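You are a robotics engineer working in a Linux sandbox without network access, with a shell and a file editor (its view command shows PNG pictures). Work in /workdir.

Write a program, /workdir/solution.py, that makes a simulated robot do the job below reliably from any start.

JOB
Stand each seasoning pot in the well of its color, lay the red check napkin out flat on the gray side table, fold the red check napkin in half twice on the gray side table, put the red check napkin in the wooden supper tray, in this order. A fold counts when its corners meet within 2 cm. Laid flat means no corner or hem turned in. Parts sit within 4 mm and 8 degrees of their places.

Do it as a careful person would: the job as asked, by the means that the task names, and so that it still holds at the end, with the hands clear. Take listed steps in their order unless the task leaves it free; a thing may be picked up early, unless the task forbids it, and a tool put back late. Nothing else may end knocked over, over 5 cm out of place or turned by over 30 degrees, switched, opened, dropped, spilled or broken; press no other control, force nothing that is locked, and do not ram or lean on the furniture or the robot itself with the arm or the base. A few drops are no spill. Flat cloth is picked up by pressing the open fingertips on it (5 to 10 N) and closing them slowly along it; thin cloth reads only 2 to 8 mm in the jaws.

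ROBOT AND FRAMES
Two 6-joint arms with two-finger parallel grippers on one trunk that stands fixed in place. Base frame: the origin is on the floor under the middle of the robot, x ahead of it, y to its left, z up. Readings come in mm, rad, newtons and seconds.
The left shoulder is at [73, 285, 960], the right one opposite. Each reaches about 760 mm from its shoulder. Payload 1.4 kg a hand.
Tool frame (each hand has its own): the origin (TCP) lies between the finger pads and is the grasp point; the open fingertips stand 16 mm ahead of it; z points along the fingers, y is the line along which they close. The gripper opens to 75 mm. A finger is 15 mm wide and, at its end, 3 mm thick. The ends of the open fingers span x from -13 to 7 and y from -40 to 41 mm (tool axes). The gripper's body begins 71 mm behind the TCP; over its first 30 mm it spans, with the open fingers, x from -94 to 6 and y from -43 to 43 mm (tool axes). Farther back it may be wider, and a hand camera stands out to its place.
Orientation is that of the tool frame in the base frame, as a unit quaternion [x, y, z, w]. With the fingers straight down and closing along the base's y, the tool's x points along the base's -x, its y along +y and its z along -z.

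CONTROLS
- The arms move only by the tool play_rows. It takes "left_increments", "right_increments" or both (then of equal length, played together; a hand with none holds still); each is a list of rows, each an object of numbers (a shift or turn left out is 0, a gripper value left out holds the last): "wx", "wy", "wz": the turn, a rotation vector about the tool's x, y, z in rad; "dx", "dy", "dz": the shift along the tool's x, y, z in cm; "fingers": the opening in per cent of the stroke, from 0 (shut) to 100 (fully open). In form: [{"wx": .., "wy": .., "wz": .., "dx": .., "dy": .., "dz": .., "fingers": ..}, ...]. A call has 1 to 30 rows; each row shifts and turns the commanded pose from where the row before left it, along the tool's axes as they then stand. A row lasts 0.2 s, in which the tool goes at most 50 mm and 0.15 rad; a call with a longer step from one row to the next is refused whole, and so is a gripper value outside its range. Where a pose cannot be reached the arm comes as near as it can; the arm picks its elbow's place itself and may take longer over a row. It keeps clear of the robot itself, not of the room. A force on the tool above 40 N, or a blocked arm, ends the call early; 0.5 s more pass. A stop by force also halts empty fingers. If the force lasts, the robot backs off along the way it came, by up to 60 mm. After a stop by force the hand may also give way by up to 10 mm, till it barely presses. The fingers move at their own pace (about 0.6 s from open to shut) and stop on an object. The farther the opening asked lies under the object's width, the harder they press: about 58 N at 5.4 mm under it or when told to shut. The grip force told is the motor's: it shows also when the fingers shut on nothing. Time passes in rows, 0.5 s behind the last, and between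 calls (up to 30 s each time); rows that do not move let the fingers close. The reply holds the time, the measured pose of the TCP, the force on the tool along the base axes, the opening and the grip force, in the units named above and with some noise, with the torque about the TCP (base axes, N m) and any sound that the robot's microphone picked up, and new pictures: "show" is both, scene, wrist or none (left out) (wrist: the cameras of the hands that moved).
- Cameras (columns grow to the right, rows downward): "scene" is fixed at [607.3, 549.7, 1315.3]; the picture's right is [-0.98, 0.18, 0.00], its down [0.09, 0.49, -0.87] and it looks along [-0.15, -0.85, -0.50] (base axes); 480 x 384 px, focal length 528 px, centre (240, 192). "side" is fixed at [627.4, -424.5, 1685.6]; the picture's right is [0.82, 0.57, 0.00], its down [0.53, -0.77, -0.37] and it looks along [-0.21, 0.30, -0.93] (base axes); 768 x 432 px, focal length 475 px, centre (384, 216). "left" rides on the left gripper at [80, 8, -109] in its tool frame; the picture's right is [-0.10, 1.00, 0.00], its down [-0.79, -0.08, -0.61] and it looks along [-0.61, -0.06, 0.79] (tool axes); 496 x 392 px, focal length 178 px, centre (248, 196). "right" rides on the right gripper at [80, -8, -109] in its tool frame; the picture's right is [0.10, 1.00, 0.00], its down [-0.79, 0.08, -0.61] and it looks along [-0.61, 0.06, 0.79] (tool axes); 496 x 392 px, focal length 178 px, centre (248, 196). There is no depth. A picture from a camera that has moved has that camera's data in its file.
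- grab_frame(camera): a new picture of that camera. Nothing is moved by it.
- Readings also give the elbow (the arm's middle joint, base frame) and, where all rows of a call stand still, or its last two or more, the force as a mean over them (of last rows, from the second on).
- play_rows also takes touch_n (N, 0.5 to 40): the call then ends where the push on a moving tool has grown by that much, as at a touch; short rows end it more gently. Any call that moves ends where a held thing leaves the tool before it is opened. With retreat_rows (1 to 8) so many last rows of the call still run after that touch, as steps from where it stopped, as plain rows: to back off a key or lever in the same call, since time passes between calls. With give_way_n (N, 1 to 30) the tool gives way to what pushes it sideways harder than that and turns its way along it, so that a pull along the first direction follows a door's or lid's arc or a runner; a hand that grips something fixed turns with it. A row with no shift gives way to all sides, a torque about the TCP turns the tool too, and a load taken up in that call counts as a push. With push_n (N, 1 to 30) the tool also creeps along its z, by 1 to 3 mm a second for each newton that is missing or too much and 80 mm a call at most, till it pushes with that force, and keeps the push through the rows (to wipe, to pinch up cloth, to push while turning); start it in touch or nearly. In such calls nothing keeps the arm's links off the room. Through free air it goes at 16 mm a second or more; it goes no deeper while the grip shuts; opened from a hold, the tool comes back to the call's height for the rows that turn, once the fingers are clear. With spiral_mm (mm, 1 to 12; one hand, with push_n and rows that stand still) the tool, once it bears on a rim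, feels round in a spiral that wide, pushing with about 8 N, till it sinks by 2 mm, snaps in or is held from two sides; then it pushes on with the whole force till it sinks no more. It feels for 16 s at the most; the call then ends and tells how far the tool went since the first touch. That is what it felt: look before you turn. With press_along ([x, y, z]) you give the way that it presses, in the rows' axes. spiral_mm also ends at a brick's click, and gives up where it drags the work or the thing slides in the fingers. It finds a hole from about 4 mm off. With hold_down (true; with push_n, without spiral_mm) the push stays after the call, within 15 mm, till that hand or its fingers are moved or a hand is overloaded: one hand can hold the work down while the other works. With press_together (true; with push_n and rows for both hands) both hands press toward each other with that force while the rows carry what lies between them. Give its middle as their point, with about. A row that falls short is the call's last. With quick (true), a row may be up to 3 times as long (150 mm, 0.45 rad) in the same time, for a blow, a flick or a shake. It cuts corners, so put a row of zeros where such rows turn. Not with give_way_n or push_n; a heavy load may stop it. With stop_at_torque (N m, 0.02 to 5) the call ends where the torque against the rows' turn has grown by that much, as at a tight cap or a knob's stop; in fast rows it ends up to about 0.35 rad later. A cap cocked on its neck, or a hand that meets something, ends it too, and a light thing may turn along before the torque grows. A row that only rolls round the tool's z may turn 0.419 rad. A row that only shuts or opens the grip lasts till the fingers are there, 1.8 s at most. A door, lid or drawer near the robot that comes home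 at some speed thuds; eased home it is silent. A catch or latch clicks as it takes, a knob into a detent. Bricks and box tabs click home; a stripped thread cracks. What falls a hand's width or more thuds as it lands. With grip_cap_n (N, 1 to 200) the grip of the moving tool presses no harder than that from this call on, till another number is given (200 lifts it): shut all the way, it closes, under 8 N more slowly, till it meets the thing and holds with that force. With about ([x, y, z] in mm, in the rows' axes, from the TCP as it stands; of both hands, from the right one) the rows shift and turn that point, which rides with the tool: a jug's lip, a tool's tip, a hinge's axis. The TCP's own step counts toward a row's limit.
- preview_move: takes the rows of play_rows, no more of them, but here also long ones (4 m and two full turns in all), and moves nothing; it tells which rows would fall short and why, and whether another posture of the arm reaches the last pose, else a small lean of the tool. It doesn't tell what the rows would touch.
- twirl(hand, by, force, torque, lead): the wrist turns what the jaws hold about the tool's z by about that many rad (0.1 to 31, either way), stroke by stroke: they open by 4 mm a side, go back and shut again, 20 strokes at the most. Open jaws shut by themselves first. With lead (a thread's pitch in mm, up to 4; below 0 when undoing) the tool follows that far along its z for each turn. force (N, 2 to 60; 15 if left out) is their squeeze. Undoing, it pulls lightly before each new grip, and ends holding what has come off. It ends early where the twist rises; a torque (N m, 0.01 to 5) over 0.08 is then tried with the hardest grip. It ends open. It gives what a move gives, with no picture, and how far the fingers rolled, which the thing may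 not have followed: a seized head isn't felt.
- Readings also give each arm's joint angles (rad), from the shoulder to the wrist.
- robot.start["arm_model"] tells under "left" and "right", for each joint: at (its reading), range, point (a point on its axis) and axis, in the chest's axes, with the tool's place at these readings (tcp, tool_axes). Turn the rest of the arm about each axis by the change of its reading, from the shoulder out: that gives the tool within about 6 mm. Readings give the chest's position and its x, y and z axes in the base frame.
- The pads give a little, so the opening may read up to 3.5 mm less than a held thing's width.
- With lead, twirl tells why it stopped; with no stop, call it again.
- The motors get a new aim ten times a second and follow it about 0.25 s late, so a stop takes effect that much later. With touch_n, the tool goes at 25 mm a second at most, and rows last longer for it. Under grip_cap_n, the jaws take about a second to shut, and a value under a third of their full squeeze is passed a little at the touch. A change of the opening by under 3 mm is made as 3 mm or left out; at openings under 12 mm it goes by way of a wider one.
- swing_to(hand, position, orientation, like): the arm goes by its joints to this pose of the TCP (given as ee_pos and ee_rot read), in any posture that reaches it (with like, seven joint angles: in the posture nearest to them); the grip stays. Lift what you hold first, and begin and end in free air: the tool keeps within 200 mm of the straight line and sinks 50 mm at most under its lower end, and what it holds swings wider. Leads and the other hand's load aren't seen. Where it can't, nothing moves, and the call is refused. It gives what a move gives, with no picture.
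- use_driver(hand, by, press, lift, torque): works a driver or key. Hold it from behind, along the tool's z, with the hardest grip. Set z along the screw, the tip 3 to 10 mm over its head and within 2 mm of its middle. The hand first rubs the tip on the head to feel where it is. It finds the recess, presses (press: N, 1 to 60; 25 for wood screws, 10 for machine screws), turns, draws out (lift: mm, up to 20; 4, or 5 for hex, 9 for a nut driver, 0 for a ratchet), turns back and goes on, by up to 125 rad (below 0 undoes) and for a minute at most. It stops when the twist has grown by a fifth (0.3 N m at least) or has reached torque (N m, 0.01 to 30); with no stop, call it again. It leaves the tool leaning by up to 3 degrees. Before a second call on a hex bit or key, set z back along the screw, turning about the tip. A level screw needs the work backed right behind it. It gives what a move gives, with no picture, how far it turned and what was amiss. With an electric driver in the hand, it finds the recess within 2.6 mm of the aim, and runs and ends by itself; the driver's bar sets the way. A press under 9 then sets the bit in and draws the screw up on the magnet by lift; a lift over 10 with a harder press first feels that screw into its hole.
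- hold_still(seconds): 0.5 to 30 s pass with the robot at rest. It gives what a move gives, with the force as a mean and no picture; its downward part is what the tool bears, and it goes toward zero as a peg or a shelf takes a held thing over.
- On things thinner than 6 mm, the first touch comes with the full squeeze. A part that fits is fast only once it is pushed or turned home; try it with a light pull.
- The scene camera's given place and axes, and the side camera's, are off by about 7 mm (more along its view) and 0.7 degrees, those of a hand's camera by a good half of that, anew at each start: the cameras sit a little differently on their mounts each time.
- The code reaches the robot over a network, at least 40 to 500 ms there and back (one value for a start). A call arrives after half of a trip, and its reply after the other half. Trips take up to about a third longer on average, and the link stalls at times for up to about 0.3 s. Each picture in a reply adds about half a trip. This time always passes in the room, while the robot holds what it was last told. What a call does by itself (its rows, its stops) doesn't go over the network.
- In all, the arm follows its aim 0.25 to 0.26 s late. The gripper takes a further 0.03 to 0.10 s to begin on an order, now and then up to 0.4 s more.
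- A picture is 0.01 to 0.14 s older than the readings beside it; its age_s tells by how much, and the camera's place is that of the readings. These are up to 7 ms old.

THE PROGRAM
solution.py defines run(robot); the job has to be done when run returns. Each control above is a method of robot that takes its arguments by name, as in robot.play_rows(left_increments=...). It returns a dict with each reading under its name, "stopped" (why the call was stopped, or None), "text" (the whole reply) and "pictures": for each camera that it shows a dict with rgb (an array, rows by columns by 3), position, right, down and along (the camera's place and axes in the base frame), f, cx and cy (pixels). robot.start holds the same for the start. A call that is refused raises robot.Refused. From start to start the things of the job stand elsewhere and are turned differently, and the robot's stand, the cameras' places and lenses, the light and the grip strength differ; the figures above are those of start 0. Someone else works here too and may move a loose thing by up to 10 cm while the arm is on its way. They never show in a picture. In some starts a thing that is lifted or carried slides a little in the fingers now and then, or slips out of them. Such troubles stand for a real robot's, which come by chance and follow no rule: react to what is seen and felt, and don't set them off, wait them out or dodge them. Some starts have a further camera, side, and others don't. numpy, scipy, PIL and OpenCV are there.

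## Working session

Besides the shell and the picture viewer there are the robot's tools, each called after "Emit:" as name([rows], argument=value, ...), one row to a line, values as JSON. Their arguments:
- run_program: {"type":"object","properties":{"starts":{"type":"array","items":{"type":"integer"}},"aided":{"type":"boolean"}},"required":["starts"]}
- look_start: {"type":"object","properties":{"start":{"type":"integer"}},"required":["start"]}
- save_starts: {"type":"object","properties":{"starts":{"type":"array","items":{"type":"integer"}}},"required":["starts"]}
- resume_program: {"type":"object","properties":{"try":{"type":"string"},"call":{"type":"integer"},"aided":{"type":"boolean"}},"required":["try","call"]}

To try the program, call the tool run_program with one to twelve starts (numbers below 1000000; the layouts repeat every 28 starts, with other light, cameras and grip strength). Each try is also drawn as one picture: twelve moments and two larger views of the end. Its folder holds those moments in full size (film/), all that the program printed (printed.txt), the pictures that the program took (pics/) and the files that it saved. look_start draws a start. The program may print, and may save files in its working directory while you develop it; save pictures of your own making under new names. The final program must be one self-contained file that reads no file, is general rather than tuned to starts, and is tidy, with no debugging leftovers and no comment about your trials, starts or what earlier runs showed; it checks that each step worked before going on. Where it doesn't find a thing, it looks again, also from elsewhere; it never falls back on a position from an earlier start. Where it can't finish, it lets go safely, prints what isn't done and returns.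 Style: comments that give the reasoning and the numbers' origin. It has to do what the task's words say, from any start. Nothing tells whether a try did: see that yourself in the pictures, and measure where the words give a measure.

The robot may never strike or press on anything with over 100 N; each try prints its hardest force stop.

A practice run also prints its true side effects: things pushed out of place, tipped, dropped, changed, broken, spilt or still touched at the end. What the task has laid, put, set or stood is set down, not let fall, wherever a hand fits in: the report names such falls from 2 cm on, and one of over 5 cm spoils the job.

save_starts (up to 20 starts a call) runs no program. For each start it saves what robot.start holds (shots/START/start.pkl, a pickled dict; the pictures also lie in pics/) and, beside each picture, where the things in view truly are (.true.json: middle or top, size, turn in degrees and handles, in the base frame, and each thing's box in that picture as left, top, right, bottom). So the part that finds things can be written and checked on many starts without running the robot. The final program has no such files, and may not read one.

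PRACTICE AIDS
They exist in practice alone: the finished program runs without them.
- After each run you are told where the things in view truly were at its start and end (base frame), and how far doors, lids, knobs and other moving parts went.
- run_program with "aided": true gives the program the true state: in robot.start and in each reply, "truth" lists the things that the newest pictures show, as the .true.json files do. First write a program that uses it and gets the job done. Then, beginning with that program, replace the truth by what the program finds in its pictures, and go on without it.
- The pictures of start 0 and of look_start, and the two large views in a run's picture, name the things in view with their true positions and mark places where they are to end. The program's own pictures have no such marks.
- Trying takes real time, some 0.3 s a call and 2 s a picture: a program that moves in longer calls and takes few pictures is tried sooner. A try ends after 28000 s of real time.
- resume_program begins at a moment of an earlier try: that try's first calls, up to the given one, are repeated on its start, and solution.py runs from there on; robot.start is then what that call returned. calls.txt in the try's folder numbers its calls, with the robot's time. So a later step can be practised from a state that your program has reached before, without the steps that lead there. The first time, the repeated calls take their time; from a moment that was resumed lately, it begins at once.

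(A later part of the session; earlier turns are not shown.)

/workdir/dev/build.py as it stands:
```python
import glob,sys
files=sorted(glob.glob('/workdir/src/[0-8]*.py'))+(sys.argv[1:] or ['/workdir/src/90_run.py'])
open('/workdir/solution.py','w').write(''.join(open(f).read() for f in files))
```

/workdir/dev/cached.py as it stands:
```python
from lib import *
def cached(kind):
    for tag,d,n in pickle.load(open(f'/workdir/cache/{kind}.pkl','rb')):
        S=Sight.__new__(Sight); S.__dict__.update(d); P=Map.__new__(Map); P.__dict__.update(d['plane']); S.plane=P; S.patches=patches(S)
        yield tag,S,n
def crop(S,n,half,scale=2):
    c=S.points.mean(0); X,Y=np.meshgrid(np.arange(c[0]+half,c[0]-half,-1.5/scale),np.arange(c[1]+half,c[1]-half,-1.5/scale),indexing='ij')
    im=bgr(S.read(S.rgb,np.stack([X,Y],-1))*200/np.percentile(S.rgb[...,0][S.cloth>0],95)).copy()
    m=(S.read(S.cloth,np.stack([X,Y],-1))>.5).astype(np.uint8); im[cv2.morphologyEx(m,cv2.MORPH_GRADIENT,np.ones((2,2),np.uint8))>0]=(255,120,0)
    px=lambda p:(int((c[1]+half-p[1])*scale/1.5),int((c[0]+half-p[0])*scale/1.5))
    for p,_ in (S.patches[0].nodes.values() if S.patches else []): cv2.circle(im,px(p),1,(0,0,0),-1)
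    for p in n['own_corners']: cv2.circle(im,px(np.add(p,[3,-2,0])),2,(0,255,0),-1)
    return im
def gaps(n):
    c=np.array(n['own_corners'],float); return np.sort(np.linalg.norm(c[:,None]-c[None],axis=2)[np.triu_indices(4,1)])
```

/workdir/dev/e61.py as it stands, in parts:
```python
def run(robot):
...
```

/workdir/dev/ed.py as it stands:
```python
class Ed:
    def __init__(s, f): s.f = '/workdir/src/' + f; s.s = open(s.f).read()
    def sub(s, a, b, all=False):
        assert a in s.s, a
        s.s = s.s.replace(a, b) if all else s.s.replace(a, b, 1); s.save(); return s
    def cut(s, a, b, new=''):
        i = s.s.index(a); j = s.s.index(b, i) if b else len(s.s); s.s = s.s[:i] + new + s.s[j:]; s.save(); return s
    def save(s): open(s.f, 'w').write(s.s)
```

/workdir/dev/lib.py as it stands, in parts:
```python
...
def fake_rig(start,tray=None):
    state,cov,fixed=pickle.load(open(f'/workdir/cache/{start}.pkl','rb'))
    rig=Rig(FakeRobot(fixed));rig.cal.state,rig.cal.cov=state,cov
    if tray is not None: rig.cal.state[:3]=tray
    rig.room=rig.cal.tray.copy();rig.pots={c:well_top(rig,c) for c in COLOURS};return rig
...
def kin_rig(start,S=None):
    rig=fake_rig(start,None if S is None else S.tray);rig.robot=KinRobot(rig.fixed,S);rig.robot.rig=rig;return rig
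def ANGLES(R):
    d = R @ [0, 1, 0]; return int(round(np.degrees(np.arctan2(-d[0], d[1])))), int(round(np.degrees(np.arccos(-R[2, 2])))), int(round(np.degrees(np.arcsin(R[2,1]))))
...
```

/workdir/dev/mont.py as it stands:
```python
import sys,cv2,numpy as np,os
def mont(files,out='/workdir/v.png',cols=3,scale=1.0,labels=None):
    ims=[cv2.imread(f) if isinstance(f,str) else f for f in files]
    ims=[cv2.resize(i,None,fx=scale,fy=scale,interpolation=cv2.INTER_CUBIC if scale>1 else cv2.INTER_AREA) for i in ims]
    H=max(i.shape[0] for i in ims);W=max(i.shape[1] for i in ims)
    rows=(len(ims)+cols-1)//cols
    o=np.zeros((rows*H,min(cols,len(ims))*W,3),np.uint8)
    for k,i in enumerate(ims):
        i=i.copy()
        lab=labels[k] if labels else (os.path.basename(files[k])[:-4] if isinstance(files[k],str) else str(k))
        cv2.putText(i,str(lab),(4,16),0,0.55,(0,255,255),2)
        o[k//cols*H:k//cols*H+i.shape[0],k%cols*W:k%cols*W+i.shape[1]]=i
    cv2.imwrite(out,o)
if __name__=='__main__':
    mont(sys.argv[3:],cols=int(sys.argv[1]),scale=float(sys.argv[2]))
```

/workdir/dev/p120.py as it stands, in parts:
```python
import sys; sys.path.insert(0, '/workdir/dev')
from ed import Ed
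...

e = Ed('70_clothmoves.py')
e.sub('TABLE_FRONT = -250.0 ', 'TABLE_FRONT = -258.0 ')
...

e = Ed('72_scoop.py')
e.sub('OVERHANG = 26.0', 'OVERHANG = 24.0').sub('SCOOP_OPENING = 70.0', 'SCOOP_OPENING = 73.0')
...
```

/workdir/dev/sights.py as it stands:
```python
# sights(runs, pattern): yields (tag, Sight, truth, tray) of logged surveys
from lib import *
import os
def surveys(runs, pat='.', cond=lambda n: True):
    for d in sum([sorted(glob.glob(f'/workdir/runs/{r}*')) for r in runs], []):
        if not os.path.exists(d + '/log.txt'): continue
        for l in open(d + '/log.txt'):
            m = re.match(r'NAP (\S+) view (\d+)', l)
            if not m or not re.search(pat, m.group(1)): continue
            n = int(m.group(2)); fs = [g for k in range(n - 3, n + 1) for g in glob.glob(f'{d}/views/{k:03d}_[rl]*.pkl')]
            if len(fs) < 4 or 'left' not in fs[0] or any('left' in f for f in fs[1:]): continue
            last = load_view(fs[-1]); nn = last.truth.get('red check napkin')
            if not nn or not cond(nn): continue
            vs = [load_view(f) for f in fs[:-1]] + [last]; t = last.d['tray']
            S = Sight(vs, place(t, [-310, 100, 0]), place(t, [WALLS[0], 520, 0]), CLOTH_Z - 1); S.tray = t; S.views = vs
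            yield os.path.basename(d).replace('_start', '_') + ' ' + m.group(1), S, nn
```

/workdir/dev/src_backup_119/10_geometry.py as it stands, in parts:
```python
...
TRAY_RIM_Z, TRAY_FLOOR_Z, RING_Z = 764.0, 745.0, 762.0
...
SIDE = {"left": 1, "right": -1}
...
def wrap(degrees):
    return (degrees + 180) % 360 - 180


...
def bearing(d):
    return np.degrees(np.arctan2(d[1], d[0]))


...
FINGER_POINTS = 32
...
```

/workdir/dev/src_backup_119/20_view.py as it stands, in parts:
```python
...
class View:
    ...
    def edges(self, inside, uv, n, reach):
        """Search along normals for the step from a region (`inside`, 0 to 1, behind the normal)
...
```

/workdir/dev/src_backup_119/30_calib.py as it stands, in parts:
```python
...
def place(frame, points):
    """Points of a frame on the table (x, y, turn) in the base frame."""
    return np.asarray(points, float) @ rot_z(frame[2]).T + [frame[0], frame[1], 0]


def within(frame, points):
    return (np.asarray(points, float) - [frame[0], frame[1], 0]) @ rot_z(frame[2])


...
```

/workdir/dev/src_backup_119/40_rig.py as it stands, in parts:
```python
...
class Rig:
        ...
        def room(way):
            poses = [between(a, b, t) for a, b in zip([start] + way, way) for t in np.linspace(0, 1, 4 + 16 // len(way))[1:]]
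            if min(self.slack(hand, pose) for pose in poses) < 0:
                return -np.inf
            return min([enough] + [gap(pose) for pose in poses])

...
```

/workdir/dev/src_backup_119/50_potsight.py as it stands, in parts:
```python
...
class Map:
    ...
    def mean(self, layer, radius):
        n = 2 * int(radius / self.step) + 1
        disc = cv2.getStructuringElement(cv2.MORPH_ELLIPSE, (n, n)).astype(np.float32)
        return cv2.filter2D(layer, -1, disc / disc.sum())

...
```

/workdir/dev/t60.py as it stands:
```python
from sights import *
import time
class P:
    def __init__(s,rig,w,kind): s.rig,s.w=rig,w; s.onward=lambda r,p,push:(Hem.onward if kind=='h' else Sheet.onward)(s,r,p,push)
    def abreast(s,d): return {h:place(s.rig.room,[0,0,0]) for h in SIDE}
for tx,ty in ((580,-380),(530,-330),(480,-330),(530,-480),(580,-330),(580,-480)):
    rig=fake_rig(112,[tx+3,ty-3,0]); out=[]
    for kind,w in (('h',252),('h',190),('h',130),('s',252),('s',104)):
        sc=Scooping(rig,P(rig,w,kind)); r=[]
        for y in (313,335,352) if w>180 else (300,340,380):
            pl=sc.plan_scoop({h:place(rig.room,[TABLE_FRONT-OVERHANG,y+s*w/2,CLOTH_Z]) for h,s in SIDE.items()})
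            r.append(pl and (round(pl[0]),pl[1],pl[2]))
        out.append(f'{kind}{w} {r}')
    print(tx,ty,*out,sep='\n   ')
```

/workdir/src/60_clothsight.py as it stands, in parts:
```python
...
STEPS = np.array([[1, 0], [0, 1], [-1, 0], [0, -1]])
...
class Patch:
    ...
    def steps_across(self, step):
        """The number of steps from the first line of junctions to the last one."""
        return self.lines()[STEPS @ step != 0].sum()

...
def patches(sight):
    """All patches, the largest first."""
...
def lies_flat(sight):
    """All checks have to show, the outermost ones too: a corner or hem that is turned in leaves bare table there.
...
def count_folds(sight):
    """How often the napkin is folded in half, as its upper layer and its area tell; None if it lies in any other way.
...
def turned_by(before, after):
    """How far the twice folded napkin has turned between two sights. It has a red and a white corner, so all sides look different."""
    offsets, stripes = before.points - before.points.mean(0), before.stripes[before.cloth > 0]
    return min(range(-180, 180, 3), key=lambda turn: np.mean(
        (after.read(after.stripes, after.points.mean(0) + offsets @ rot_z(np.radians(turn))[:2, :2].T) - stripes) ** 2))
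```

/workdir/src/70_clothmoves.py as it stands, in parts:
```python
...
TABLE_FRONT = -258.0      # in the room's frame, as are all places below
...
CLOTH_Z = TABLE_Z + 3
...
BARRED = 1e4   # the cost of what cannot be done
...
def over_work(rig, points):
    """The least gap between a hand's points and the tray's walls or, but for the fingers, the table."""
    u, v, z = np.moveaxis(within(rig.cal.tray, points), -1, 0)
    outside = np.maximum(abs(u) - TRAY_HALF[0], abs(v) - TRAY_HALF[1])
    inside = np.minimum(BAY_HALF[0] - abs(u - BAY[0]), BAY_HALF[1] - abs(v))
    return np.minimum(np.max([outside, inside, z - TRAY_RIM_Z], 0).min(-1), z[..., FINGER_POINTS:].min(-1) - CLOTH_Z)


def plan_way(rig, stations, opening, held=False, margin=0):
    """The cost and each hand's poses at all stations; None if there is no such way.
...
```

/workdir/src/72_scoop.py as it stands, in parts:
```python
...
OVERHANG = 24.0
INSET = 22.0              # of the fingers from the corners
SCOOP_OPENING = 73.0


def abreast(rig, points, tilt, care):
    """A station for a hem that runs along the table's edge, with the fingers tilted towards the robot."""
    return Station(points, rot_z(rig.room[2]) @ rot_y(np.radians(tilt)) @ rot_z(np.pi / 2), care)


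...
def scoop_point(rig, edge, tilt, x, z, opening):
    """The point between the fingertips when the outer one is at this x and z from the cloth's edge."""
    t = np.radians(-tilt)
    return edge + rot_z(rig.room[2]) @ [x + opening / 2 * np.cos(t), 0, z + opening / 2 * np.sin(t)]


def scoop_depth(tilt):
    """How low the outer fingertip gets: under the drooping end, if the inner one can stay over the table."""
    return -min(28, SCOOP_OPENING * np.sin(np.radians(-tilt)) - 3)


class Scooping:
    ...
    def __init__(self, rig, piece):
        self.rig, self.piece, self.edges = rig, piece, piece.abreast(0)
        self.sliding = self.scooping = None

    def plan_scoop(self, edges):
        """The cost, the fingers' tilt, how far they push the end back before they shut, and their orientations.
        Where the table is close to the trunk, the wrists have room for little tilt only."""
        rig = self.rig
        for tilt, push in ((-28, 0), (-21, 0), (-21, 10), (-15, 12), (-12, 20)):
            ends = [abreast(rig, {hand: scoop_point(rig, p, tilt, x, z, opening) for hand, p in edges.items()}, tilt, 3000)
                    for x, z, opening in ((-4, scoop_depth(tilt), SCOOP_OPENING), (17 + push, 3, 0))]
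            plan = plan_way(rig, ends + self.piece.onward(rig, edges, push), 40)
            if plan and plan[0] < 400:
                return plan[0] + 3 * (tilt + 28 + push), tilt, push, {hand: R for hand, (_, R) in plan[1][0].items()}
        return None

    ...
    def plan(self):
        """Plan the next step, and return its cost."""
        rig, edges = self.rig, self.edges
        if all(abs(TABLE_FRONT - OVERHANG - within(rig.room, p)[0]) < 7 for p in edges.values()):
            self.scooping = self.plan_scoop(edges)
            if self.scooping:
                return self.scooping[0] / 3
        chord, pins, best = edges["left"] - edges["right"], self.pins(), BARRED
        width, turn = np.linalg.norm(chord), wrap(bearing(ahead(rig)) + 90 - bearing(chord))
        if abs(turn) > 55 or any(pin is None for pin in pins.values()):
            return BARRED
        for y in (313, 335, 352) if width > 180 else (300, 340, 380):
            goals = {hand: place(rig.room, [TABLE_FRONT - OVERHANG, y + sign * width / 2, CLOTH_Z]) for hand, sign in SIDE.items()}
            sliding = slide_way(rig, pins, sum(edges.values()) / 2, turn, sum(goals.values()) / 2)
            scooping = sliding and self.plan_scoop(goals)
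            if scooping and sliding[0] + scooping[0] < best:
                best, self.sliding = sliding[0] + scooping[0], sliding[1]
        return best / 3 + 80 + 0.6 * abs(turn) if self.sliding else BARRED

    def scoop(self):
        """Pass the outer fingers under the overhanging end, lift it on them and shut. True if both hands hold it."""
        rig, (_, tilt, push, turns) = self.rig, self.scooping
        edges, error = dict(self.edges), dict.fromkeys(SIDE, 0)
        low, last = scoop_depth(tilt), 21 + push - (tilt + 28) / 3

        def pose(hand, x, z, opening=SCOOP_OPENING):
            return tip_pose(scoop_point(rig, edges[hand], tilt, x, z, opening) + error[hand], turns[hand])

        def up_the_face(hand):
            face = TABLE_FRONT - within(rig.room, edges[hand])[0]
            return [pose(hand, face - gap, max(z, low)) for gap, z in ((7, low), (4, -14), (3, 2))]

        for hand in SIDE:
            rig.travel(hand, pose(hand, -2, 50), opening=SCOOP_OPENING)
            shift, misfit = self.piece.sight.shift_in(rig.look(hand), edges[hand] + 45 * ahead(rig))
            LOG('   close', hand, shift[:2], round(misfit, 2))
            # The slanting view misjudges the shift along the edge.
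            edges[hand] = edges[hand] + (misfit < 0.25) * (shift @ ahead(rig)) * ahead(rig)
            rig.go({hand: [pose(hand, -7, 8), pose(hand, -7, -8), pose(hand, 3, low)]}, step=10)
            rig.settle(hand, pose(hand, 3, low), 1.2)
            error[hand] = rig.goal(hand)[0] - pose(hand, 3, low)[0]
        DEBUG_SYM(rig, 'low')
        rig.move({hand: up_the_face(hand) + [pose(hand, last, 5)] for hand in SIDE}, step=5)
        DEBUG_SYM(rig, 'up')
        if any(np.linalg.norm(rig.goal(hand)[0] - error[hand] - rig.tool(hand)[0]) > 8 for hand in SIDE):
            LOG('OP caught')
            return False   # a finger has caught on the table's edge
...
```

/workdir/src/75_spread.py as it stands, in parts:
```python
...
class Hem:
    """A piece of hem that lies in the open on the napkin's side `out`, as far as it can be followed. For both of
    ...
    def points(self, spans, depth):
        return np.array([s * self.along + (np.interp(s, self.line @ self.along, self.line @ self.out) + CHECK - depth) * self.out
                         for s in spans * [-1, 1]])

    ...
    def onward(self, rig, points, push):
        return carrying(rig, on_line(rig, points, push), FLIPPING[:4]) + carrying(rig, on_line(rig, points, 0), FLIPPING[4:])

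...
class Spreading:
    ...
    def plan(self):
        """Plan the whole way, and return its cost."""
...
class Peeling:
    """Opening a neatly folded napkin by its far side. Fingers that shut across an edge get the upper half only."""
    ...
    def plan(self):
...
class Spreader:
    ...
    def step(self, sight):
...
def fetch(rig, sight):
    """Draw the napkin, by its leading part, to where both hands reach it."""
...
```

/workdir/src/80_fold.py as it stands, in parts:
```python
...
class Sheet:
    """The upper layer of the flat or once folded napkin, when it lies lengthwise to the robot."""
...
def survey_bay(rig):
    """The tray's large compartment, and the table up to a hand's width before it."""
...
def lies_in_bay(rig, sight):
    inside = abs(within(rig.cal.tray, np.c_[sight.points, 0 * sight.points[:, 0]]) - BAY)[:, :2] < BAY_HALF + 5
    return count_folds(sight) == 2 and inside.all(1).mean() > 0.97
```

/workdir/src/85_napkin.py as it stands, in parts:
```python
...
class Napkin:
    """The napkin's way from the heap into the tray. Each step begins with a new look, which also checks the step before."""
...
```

Emit:
run_program(starts=[6], aided=true)

```text
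start 6: the program ran to its end; ended at 12 s after 66 calls; force stops 0; side effects: none; picture: runs/122_start6/film.png
truly, at the start (base frame, mm): white seasoning pot middle [245.0, -316.0, 768.0], turned -4.0 degrees; black seasoning pot middle [294.0, -382.0, 768.0], turned 66.0 degrees; red seasoning pot middle [256.0, -237.0, 768.0], turned -7.0 degrees; green seasoning pot middle [297.0, -172.0, 768.0], turned -3.0 degrees; red check napkin middle [423.0, 13.0, 761.0], its own corners [[377.0, 27.0, 741.0], [411.0, -65.0, 741.0], [456.0, -42.0, 742.0], [459.0, 134.0, 741.0]], 21% lying open; gray side table top [435.0, 115.0, 740.0], turned -90.0 degrees; wooden supper tray top [507.0, -330.0, 745.0], turned -90.0 degrees; wooden supper tray middle [480.0, -330.0, 752.0], turned -90.0 degrees; piston ring middle [370.0, 220.0, 744.0], turned -90.0 degrees; roll of ground lamb middle [460.0, 217.0, 777.0], turned -90.0 degrees; small ceramic coaster middle [460.0, 217.0, 743.0], turned 0.0 degrees; piston middle [375.0, 305.0, 757.0], turned -90.0 degrees; stuffer barrel middle [460.0, 299.0, 782.0], turned -90.0 degrees; hand wheel middle [297.0, 335.0, 747.0], turned -90.0 degrees
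truly, at the end (base frame, mm): white seasoning pot middle [245.0, -316.0, 768.0], turned -4.0 degrees; black seasoning pot middle [294.0, -382.0, 768.0], turned 66.0 degrees; red seasoning pot middle [256.0, -237.0, 768.0], turned -7.0 degrees; green seasoning pot middle [297.0, -172.0, 768.0], turned -3.0 degrees; red check napkin middle [423.0, 13.0, 761.0], its own corners [[377.0, 27.0, 741.0], [411.0, -65.0, 741.0], [456.0, -42.0, 742.0], [459.0, 134.0, 741.0]], 21% lying open; gray side table top [435.0, 115.0, 740.0], turned -90.0 degrees; wooden supper tray top [507.0, -330.0, 745.0], turned -90.0 degrees; hand wheel middle [297.0, 335.0, 747.0], turned -90.0 degrees; stuffing nozzle middle [300.0, 432.0, 750.0], turned 0.0 degrees; piston middle [375.0, 305.0, 757.0], turned -90.0 degrees; piston ring middle [370.0, 220.0, 744.0], turned -90.0 degrees; stuffer barrel middle [460.0, 299.0, 782.0], turned -90.0 degrees; stuffer base middle [423.0, 435.0, 820.0], turned -90.0 degrees; roll of ground lamb middle [460.0, 217.0, 777.0], turned -90.0 degrees; wooden supper tray middle [480.0, -330.0, 752.0], turned -90.0 degrees; small ceramic coaster middle [460.0, 217.0, 743.0], turned 0.0 degrees
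0 | 5 | r2 s body x225 [158, 7, 819] | r2 s body x237 [161, 7, 809] | r2 s body x247 [155, 7, 871] | r2 s body x259 [141, -50, 915]
0 | 20 | r2 s body x225 [158, 26, 814] | r2 s body x240 [165, 26, 804] | r2 s body x253 [163, 44, 865] | r2 s body x265 [147, -3, 917]
0 | 35 | r2 s body x225 [158, 43, 805] | r2 s body x242 [168, 43, 795] | r2 s body x255 [168, -34, 852] | r2 s body x271 [160, 41, 908]
0 | 50 | r2 s body x227 [160, 57, 792] | r2 s body x242 [168, 0, 867] | r2 s body x256 [168, 0, 857] | r2 s body x273 [169, 0, 842]
60 | 5 | r2 s body x225 [158, 67, 819] | r2 s body x237 [161, 67, 809] | r2 s body x247 [155, 67, 871] | r2 s body x259 [142, 8, 915]
60 | 20 | r2 s body x225 [158, 86, 814] | r2 s body x240 [165, 86, 804] | r2 s body x253 [163, 104, 865] | r2 s body x265 [149, 53, 917]
60 | 35 | r2 s body x225 [158, 103, 805] | r2 s body x242 [168, 103, 795] | r2 s body x255 [168, 26, 852] | r2 s body x271 [163, 96, 908]
60 | 50 | r2 s body x227 [160, 117, 792] | r2 s body x242 [168, 60, 867] | r2 s body x258 [170, 60, 857] | r2 s body x274 [170, 60, 842]
130 | 5 | r2 s body x225 [158, 137, 819] | r2 s body x237 [161, 137, 809] | r2 s body x247 [155, 137, 871] | r2 s body x259 [145, 73, 915]
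130 | 20 | r2 s body x225 [158, 156, 814] | r2 s body x240 [165, 156, 804] | r2 s body x253 [163, 174, 865] | r2 s body x265 [154, 117, 917]
130 | 35 | r2 s body x225 [158, 173, 805] | r2 s body x242 [168, 173, 795] | r2 s body x255 [168, 96, 852] | r2 s body x271 [169, 96, 837]
130 | 50 | r2 s body x227 [160, 187, 792] | r2 s body x242 [168, 130, 867] | r2 s body x258 [170, 130, 857] | r2 s body x273 [169, 130, 842]
170 | 5 | r2 s body x225 [158, 177, 819] | r2 s body x237 [161, 177, 809] | r2 s body x247 [155, 177, 871] | r2 s body x259 [147, 109, 915]
170 | 20 | r2 s body x225 [158, 196, 814] | r2 s body x240 [165, 196, 804] | r2 s body x253 [163, 214, 865] | r2 s body x265 [157, 214, 849]
170 | 35 | r2 s body x225 [158, 213, 805] | r2 s body x242 [168, 213, 795] | r2 s body x255 [168, 136, 852] | r2 s body x271 [169, 136, 837]
170 | 50 | r2 s body x227 [160, 227, 792] | r2 s body x242 [168, 170, 867] | r2 s body x258 [170, 170, 857] | r2 s body x273 [169, 170, 842]
```

```bash
cd /workdir && cat > dev/p121.py <<'EOF'
import sys; sys.path.insert(0, '/workdir/dev')
from ed import Ed
e = Ed('72_scoop.py')
e.sub('return -min(28, SCOOP_OPENING * np.sin(np.radians(-tilt)) - 3)', 'return -min(28, 0.88 * SCOOP_OPENING * np.sin(np.radians(-tilt)))')
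e.sub('''        self.sliding = self.scooping = None
''', '''        self.sliding = self.scooping = None
        # Where the end has to lie. A table that is close to the trunk leaves room for little overhang.
        self.x = max(TABLE_FRONT - OVERHANG, NEAREST_EDGE - rig.room[0])
''')
e.sub('SCOOP_OPENING = 73.0\n', 'SCOOP_OPENING = 73.0\nNEAREST_EDGE = 212.0      # base x. The robot keeps the open fingers that far from its trunk, and 2 mm more per degree of tilt.\n')
e.sub('''((-28, 0), (-21, 0), (-21, 10), (-15, 12), (-12, 20)):
''', '''((-28, 0), (-21, 0), (-21, 10), (-15, 12), (-12, 20), (-5, 20)):
            if min(p[0] for p in edges.values()) < NEAREST_EDGE - 2 * tilt - 18:
                continue
''')
e.sub('abs(TABLE_FRONT - OVERHANG - within(rig.room, p)[0]) < 7', 'abs(self.x - within(rig.room, p)[0]) < 7')
e.sub('place(rig.room, [TABLE_FRONT - OVERHANG, y + sign', 'place(rig.room, [self.x, y + sign')
e.sub('pose(hand, -7, -8), pose(hand, 3, low)]', 'pose(hand, -7, max(low, -8)), pose(hand, 3, low)]')
e.sub('21 + push - (tilt + 28) / 3', '21 + push - (tilt + 28) / 4')
EOF
python3 dev/p121.py; cd dev; sed -i 's/TABLE_FRONT-OVERHANG,y/sc.x,y/; s/for tx,ty in .*/for tx,ty in ((480,-330),(530,-380)):/' t60.py; python3 t60.py; grep -h '^   low' ../runs/119*/log.txt | sed 's/.*\] \[\[/[[/' | head -20
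```

```text
480
   -330
   h252 [(158, -5, 20), (158, -5, 20), (158, -5, 20)]
   h190 [(156, -5, 20), (159, -5, 20), (160, -5, 20)]
   h130 [(173, -5, 20), (197, -5, 20), (176, -5, 20)]
   s252 [(135, -5, 20), (135, -5, 20), (135, -5, 20)]
   s104 [(177, -5, 20), (163, -5, 20), (161, -5, 20)]
530
   -380
   h252 [(66, -21, 0), (62, -21, 0), (61, -21, 0)]
   h190 [(70, -21, 0), (66, -21, 0), (64, -21, 0)]
   h130 [(89, -21, 0), (100, -21, 0), (87, -28, 0)]
   s252 [(34, -21, 0), (33, -21, 0), (33, -21, 0)]
   s104 [(134, -15, 12), (120, -15, 12), (114, -15, 12)]
[[-281, 443, -8], [-80, 418, 6], [-93, 134, 7], [-218, 180, 3]]
[[-271, 473, -7], [-95, 426, 7], [-84, 170, 2], [-264, 183, -8]]
[[-271, 480, -11], [-76, 460, 19], [-69, 186, 2], [-271, 188, -11]]
[[-267, 477, -20], [-80, 464, 25], [-69, 187, 8], [-266, 185, -17]]
[[-140, 188, 1], [-70, 389, 2], [-274, 481, -18], [-272, 196, -8]]
[[-268, 493, -30], [-124, 507, 10], [-116, 301, 2], [-270, 202, -4]]
[[24, 204, 1], [-7, 460, 1], [-269, 495, -8], [-267, 204, -7]]
[[-268, 207, -3], [-252, 469, 17], [18, 483, 1], [13, 214, 19]]
[[19, 169, 6], [20, 457, 1], [-268, 458, -5], [-263, 173, -6]]
[[-271, 169, -6], [-269, 451, 13], [25, 454, 1], [11, 173, 19]]
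[[20, 431, 12], [-270, 449, -4], [-266, 446, -15], [11, 437, 12]]
[[18, 451, 4], [-267, 462, -10], [-230, 187, 1], [-74, 207, 1]]
[[-261, 493, -13], [-261, 211, -13], [19, 192, 1], [-30, 382, 1]]
[[19, 462, 13], [17, 178, 12], [-268, 168, -6], [-265, 453, -4]]
[[-264, 441, -33], [0, 438, 12], [10, 437, 16], [-269, 443, -15]]
[[-270, 442, -32], [-1, 439, 12], [8, 438, 16], [-275, 446, -12]]
[[-271, 444, -31], [-1, 439, 12], [8, 438, 16], [-274, 448, -10]]
[[-271, 444, -31], [-1, 439, 12], [8, 438, 16], [-274, 448, -10]]
[[-265, 443, -42], [-8, 444, 12], [1, 443, 16], [-274, 448, -23]]
[[-264, 444, -43], [-8, 444, 12], [1, 443, 16], [-271, 449, -24]]
```

```bash
cd /workdir && cat > dev/p122.py <<'EOF'
import sys; sys.path.insert(0, '/workdir/dev')
from ed import Ed
e = Ed('72_scoop.py')
e.sub('NEAREST_EDGE - 2 * tilt - 18', 'NEAREST_EDGE - 2 * tilt - 14')
e = Ed('70_clothmoves.py')
e.sub('''    return np.minimum(np.max([outside, inside, z - TRAY_RIM_Z], 0).min(-1), z[..., FINGER_POINTS:].min(-1) - CLOTH_Z)''',
'''    over_table = np.maximum(z - CLOTH_Z, TABLE_FRONT - u)[..., FINGER_POINTS:]
    return np.minimum(np.max([outside, inside, z - TRAY_RIM_Z], 0).min(-1), over_table.min(-1))''')
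EOF
python3 dev/p122.py; cd dev; cat > t71.py <<'EOF'
from sights import *
class P:
    def __init__(s,rig,w,kind): s.rig,s.w=rig,w; s.onward=lambda r,p,push:(Hem.onward if kind=='h' else Sheet.onward)(s,r,p,push)
for tx,ty in ((530,-380),(580,-380),(530,-480),(530,-330)):
 rig=fake_rig(112,[tx+3,ty-3,0])
 for kind,w in (('s',104),):
  for y in (300,340,380):
   for tilt,push in ((-28,0),(-21,0),(-15,12)):
    edges={h:place(rig.room,[TABLE_FRONT-OVERHANG,y+s*w/2,CLOTH_Z]) for h,s in SIDE.items()}
    ends = [abreast(rig, {hand: scoop_point(rig, p, tilt, x, z, opening) for hand, p in edges.items()}, tilt, 3000) for x, z, opening in ((-4, scoop_depth(tilt), SCOOP_OPENING), (17 + push, 3, 0))]
    st=ends+P(rig,w,kind).onward(rig,edges,push)
    p=plan_way(rig,st,40)
    print(tx,ty,y,tilt,push, p and (round(p[0]), [[ANGLES(q[h][1]) for h in SIDE] for q in p[1][:2]]))
EOF
python3 t71.py
```

```text
530 -380 300 -28 0 (1115, [[(-90, 44, 28), (85, 50, -17)], [(-90, 57, 28), (84, 42, -16)]])
530 -380 300 -21 0 (57, [[(-90, 41, 21), (90, 41, -21)], [(-90, 48, 21), (90, 41, -21)]])
530 -380 300 -15 12 (53, [[(-90, 39, 15), (90, 39, -15)], [(-90, 39, 15), (90, 46, -15)]])
530 -380 340 -28 0 (481, [[(-90, 51, 28), (90, 44, -28)], [(-90, 57, 28), (85, 50, -17)]])
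530 -380 340 -21 0 (41, [[(-90, 41, 21), (90, 41, -21)], [(-90, 48, 21), (90, 34, -21)]])
530 -380 340 -15 12 (38, [[(-90, 39, 15), (90, 39, -15)], [(-90, 39, 15), (90, 39, -15)]])
530 -380 380 -28 0 (56, [[(-90, 44, 28), (90, 44, -28)], [(-90, 51, 28), (90, 51, -28)]])
530 -380 380 -21 0 (37, [[(-90, 41, 21), (90, 41, -21)], [(-90, 41, 21), (90, 41, -21)]])
530 -380 380 -15 12 (34, [[(-90, 39, 15), (90, 39, -15)], [(-90, 39, 15), (90, 46, -15)]])
580 -380 300 -28 0 (55, [[(-90, 44, 28), (90, 44, -28)], [(-90, 39, 28), (90, 51, -28)]])
580 -380 300 -21 0 (51, [[(-90, 41, 21), (90, 41, -21)], [(-90, 34, 21), (90, 48, -21)]])
580 -380 300 -15 12 (47, [[(-90, 39, 15), (90, 46, -15)], [(-90, 39, 15), (90, 46, -15)]])
580 -380 340 -28 0 (37, [[(-90, 44, 28), (90, 44, -28)], [(-90, 39, 28), (90, 51, -28)]])
580 -380 340 -21 0 (34, [[(-90, 41, 21), (90, 41, -21)], [(-90, 34, 21), (90, 48, -21)]])
580 -380 340 -15 12 (31, [[(-90, 39, 15), (90, 46, -15)], [(-90, 39, 15), (90, 46, -15)]])
580 -380 380 -28 0 (38, [[(-90, 44, 28), (90, 44, -28)], [(-90, 39, 28), (90, 51, -28)]])
580 -380 380 -21 0 (37, [[(-90, 41, 21), (90, 41, -21)], [(-90, 34, 21), (90, 48, -21)]])
580 -380 380 -15 12 (35, [[(-90, 39, 15), (90, 46, -15)], [(-90, 39, 15), (90, 46, -15)]])
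530 -480 300 -28 0 (770, [[(-90, 51, 28), (85, 50, -17)], [(-90, 57, 28), (87, 57, -19)]])
530 -480 300 -21 0 (54, [[(-90, 41, 21), (90, 48, -21)], [(-90, 48, 21), (90, 48, -21)]])
530 -480 300 -15 12 (48, [[(-90, 39, 15), (90, 46, -15)], [(-90, 39, 15), (90, 46, -15)]])
530 -480 340 -28 0 (757, [[(-90, 51, 28), (85, 50, -17)], [(-90, 57, 28), (87, 57, -19)]])
530 -480 340 -21 0 (1083, [[(-90, 41, 21), (84, 40, -9)], [(-90, 41, 21), (86, 47, -10)]])
530 -480 340 -15 12 (36, [[(-90, 39, 15), (90, 46, -15)], [(-90, 39, 15), (90, 46, -15)]])
530 -480 380 -28 0 (1352, [[(-90, 51, 28), (84, 42, -16)], [(-90, 57, 28), (95, 23, -14)]])
530 -480 380 -21 0 (472, [[(-90, 41, 21), (90, 41, -21)], [(-90, 41, 21), (86, 47, -10)]])
530 -480 380 -15 12 (43, [[(-90, 39, 15), (90, 39, -15)], [(-90, 39, 15), (90, 46, -15)]])
530 -330 300 -28 0 (71, [[(-90, 44, 28), (90, 44, -28)], [(-90, 57, 28), (90, 51, -28)]])
530 -330 300 -21 0 (54, [[(-90, 41, 21), (90, 41, -21)], [(-90, 41, 21), (90, 41, -21)]])
530 -330 300 -15 12 (48, [[(-90, 39, 15), (90, 39, -15)], [(-90, 39, 15), (90, 39, -15)]])
530 -330 340 -28 0 (50, [[(-90, 44, 28), (90, 44, -28)], [(-90, 51, 28), (90, 51, -28)]])
530 -330 340 -21 0 (37, [[(-90, 34, 21), (90, 48, -21)], [(-90, 34, 21), (90, 48, -21)]])
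530 -330 340 -15 12 (29, [[(-90, 39, 15), (90, 39, -15)], [(-90, 39, 15), (90, 46, -15)]])
530 -330 380 -28 0 (479, [[(-90, 44, 28), (90, 51, -28)], [(-85, 50, 17), (90, 57, -28)]])
530 -330 380 -21 0 (322, [[(-90, 34, 21), (90, 48, -21)], [(-90, 29, 21), (94, 58, -30)]])
530 -330 380 -15 12 (37, [[(-90, 31, 15), (90, 46, -15)], [(-90, 31, 15), (90, 46, -15)]])
```

```bash
cd /workdir/dev && cat sights.py | head -30; cat > t72.py <<'EOF'
from cached import *
from collections import Counter
for kind in ('flat','strip','square'):
    C=Counter(); bad=[]; prev=None
    for tag,S,n in cached(kind):
        if 'dragged' in tag or not S.patches: continue
        f=count_folds(S); C[f, lies_flat(S)]+=1; p=S.patches[0]
        if f is None and kind!='flat': bad.append((tag,len(p.nodes),[int(p.steps_across(s))+2 for s in STEPS[:2]],round(S.area/296**2,2),gaps(n)[1 if kind=='strip' else 5].round()))
        if kind=='square':
            c=np.array(n['own_corners'],float)[:,:2].mean(0)-S.points.mean(0)
            if prev and prev[0].split()[0]==tag.split()[0]: print(prev[0],tag,'est',turned_by(prev[1],S),'true',round(wrap(bearing(c)-bearing(prev[2]))))
            prev=tag,S,c
    print(kind,C); [print('  ',b) for b in bad[:25]]
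EOF
python3 t72.py
```

```text
# sights(runs, pattern): yields (tag, Sight, truth, tray) of logged surveys
from lib import *
import os
def surveys(runs, pat='.', cond=lambda n: True):
    for d in sum([sorted(glob.glob(f'/workdir/runs/{r}*')) for r in runs], []):
        if not os.path.exists(d + '/log.txt'): continue
        for l in open(d + '/log.txt'):
            m = re.match(r'NAP (\S+) view (\d+)', l)
            if not m or not re.search(pat, m.group(1)): continue
            n = int(m.group(2)); fs = [g for k in range(n - 3, n + 1) for g in glob.glob(f'{d}/views/{k:03d}_[rl]*.pkl')]
            if len(fs) < 4 or 'left' not in fs[0] or any('left' in f for f in fs[1:]): continue
            last = load_view(fs[-1]); nn = last.truth.get('red check napkin')
            if not nn or not cond(nn): continue
            vs = [load_view(f) for f in fs[:-1]] + [last]; t = last.d['tray']
            S = Sight(vs, place(t, [-310, 100, 0]), place(t, [WALLS[0], 520, 0]), CLOTH_Z - 1); S.tray = t; S.views = vs
            yield os.path.basename(d).replace('_start', '_') + ' ' + m.group(1), S, nn
flat Counter({(0, False): 54, (0, True): 30, (None, False): 12})
strip Counter({(1, False): 107, (None, False): 2})
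   ('119_129 op18', 170, [11, 18], 0.43, np.float64(11.0))
   ('119_129 op19', 171, [18, 11], 0.43, np.float64(11.0))
119_125 op30 119_125 op31 est 126 true 127
119_127 op9 119_127 op10 est 114 true 118
119_128 op9 119_128 op10 est 66 true 68
119_131 op24 119_131 op25 est 75 true 79
square Counter({(2, False): 10})
```

```bash
cd /workdir && python3 dev/build.py dev/devtools.py dev/cloth3.py dev/e60.py && python3 -m pyflakes solution.py 2>/dev/null | head; python3 -c "import solution" ; rm -f log.txt
```

```text
Traceback (most recent call last):
  File "<string>", line 1, in <module>
    import solution
  File "/workdir/solution.py", line 2360, in <module>
    START = int(re.search(r'start(\d+)', os.getcwd()).group(1))
                ^^^^^^^^^^^^^^^^^^^^^^^^^^^^^^^^^^^^^^^^^^^
AttributeError: 'NoneType' object has no attribute 'group'
```

```bash
cd /workdir/dev && sed -n 30,80p lib.py; cat t59.py | head -30
```

```text
    def __init__(s, fixed):
        s.start={'pictures':{n:None for n in fixed},'t':1}
        for h in SIDE:
            p,R=np.array([215.,320*SIDE[h],1000]),aim(0,5)
            s.start.update({h+'_ee_pos':p,h+'_ee_rot':Rotation.from_matrix(R).as_quat(),h+'_joint angles':np.insert(inverse(h,p,R),2,0),h+'_gripper_width':75.})
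def fake_rig(start,tray=None):
    state,cov,fixed=pickle.load(open(f'/workdir/cache/{start}.pkl','rb'))
    rig=Rig(FakeRobot(fixed));rig.cal.state,rig.cal.cov=state,cov
    if tray is not None: rig.cal.state[:3]=tray
    rig.room=rig.cal.tray.copy();rig.pots={c:well_top(rig,c) for c in COLOURS};return rig
def LOG(*a): pass
class KinRobot(FakeRobot):
    """kinematic stand-in, to catch slips of the pen; pictures: a flat image warped from a Sight"""
    Refused=RuntimeError
    def __init__(s,fixed,S=None):
        super().__init__(fixed);s.r=dict(s.start,stopped=None,text='',t=0);s.S=S;s.n=0
        for h in SIDE: s.r[h+'_ft_force']=[0,0,0];s.r[h+'_moment']=[0,0,0]
    def play_rows(s,**k):
        s.r=dict(s.r);s.n+=1
        for h in SIDE:
            rows=k.get(h+'_increments')
            if not rows: continue
            assert 1<=len(rows)<=30
            p,R=read_pose(s.r,h)
            for row in rows:
                d=np.array([10*row.get(a,0) for a in ('dx','dy','dz')]);w=[row.get(a,0) for a in ('wx','wy','wz')]
                assert np.linalg.norm(d)<=(150 if k.get("quick") else 50) and np.linalg.norm(w)<=.15,row
                json.dumps(row)
                p=p+R@d;R=R@rot(w)
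                if 'fingers' in row: assert 0<=row['fingers']<=100;s.r[h+'_gripper_width']=max(row['fingers']*.75,1.5)
            q=inverse(h,p,R)
            s.r.update({h+'_ee_pos':p,h+'_ee_rot':Rotation.from_matrix(R).as_quat()})
            if q is not None: s.r[h+'_joint angles']=np.insert(q,2,0)
        return s.r
    def preview_move(s,**k):
        assert all(len(r)<=30 for r in k.values());json.dumps(k);return {'text':'every row is in reach'}
    def grab_frame(s,camera):
        p,R=read_pose(s.r,camera if camera in SIDE else 'right');g=-SIDE.get(camera,-1)
        A=R@np.array([[.1*g,1,0],[-.79,.08*g,-.61],[-.61,.06*g,.79]]).T
        pic=dict(rgb=np.full((392,496,3),120,np.uint8),position=p+R@[80,-8*g,-109],right=A[:,0],down=A[:,1],along=A[:,2],f=178,cx=248,cy=196)
        if s.S is not None and camera in SIDE:
            v=View(camera,pic,s.r);s.rig.cal.pose_view(v)
            im=s.S.read(s.S.rgb,v.on_plane(np.stack(np.meshgrid(np.arange(496)+.5,np.arange(392)+.5),-1),742));pic['rgb']=np.where(im>0,im,120).clip(0,255).astype(np.uint8)
        return {'pictures':{camera:pic}}
def kin_rig(start,S=None):
    rig=fake_rig(start,None if S is None else S.tray);rig.robot=KinRobot(rig.fixed,S);rig.robot.rig=rig;return rig
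def ANGLES(R):
    d = R @ [0, 1, 0]; return int(round(np.degrees(np.arctan2(-d[0], d[1])))), int(round(np.degrees(np.arccos(-R[2, 2])))), int(round(np.degrees(np.arcsin(R[2,1]))))
def DEBUG_LOOK(*a): pass
def DEBUG_HOVER(*a): pass
def DEBUG_SYM(*a): pass
from sights import *
import lib,time
lib.LOG=print
for w in sys.argv[1:]:
  r,op=w.split(':')
  for tag,S,nn in list(surveys([r],op+'$'))[:1]:
    rig=kin_rig(int(r.split('start')[1]),S); print('==',tag,nn['lies_open'],rig.room[:2].round()); t=time.time()
    lib.LOG=lambda *a: print(*a) if a[0].startswith(('OP','   opt')) else 0
    try: Spreader(rig).step(S)
    except Trouble as e: print('TROUBLE',e)
    print(round(time.time()-t,1))
```

```bash
cd /workdir/dev && cat > t73.py <<'EOF'
from sights import *
import lib,time
def DEBUG_STATE(*a): pass
def DEBUG_JUDGED(*a): pass
lib.DEBUG_STATE=lib.DEBUG_JUDGED=DEBUG_STATE
lib.LOG=lambda *a: print(*a) if a[0].startswith(('OP','   opt')) else 0
for w in sys.argv[1:]:
  r,op,what=w.split(':')
  for tag,S,nn in list(surveys([r],op+'$'))[:1]:
    rig=kin_rig(int(r.split('start')[1]),S); print('==',tag,what,nn['lies_open'],rig.room[:2].round()); t=time.time()
    try:
        if what=='peel': P=Peeling(rig,S); c=P.plan(); print(c, c<BARRED and ([[ANGLES(p[h][1]) for h in p] for p in P.way[:2]], P.run()))
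        elif what=='fetch': print(fetch(rig,S))
        elif what=='bay': B=survey_bay(rig); print(B.area, lies_in_bay(rig,B), fetch(rig,B))
        else:
            N=Napkin(rig); N.folds=None if what=='n' else int(what); lib.survey_cloth=lambda rig:S
            print(N.step(),N.folds,N.crease and N.crease[0]); 
    except Trouble as e: print('TROUBLE',e)
    print(round(time.time()-t,1))
EOF
python3 t73.py 119_start127:op0:n 119_start127:op4:n 119_start127:op5:0 119_start127:op6:0 119_start127:op7:1 119_start127:op8:1 119_start127:op9:1 119_start127:op6:peel 119_start127:op9:peel 119_start127:op7:peel 119_start127:op1:fetch 119_start127:op1:bay 2>&1 | cut -c1-220
```

```text
== 119_127 op0 n 0.23 [ 535. -434.]
   options [(118, 'Sp', -2), (118, 'Sp', -2), (78, 'Sp', -112), (78, 'Sp', -140), (77, 'Sp', -147), (76, 'Sp', -81), (76, 'Sp', -60)] best 75 whim 0
OP heap -112 78 313 [[12.0, 436.0], [-3.0, 280.0]]
False None None
2.0
== 119_127 op4 n 0.97 [ 535. -434.]
OP slide [[-219.0, 446.0], [-227.0, 194.0]] None
False 0 None
1.8
== 119_127 op5 0 0.98 [ 535. -434.]
OP slide [[-275.0, 439.0], [-276.0, 190.0]] None
False 0 None
2.0
== 119_127 op6 0 0.5 [ 535. -434.]
OP turn 90
False 1 None
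1.1
== 119_127 op7 1 0.48 [ 535. -434.]
OP slide [[-246.0, 393.0], [-250.0, 291.0]] None
False 1 None
2.0
== 119_127 op8 1 0.49 [ 535. -434.]
OP scoopSheet [[-276.0, 431.0], [-277.0, 328.0]] (44, (-28, 0), [(-90, 44, 28), (90, 44, -28)])
False 1 None
2.6
== 119_127 op9 1 0.27 [ 535. -434.]
OP spin 137.64434671898732 (-50, 3, 0) 0.5511879612648156
False 2 177.14613616869613
0.6
== 119_127 op6 peel 0.5 [ 535. -434.]
OP peel
51.06897361118615 ([[(-90, 20, 0)], [(-90, 20, 0), (90, 20, 0)]], True)
0.8
== 119_127 op9 peel 0.27 [ 535. -434.]
OP peel
99.04553539616626 ([[(-93, 12, 0)], [(-93, 28, 0), (87, 44, 0)]], True)
0.8
== 119_127 op7 peel 0.48 [ 535. -434.]
OP peel
TROUBLE the left hand has no way to [557. -44. 766.]
0.7
== 119_127 op1 fetch 0.25 [ 535. -434.]
True
0.2
== 119_127 op1 bay 0.25 [ 535. -434.]
1692.0 False True
0.9
```

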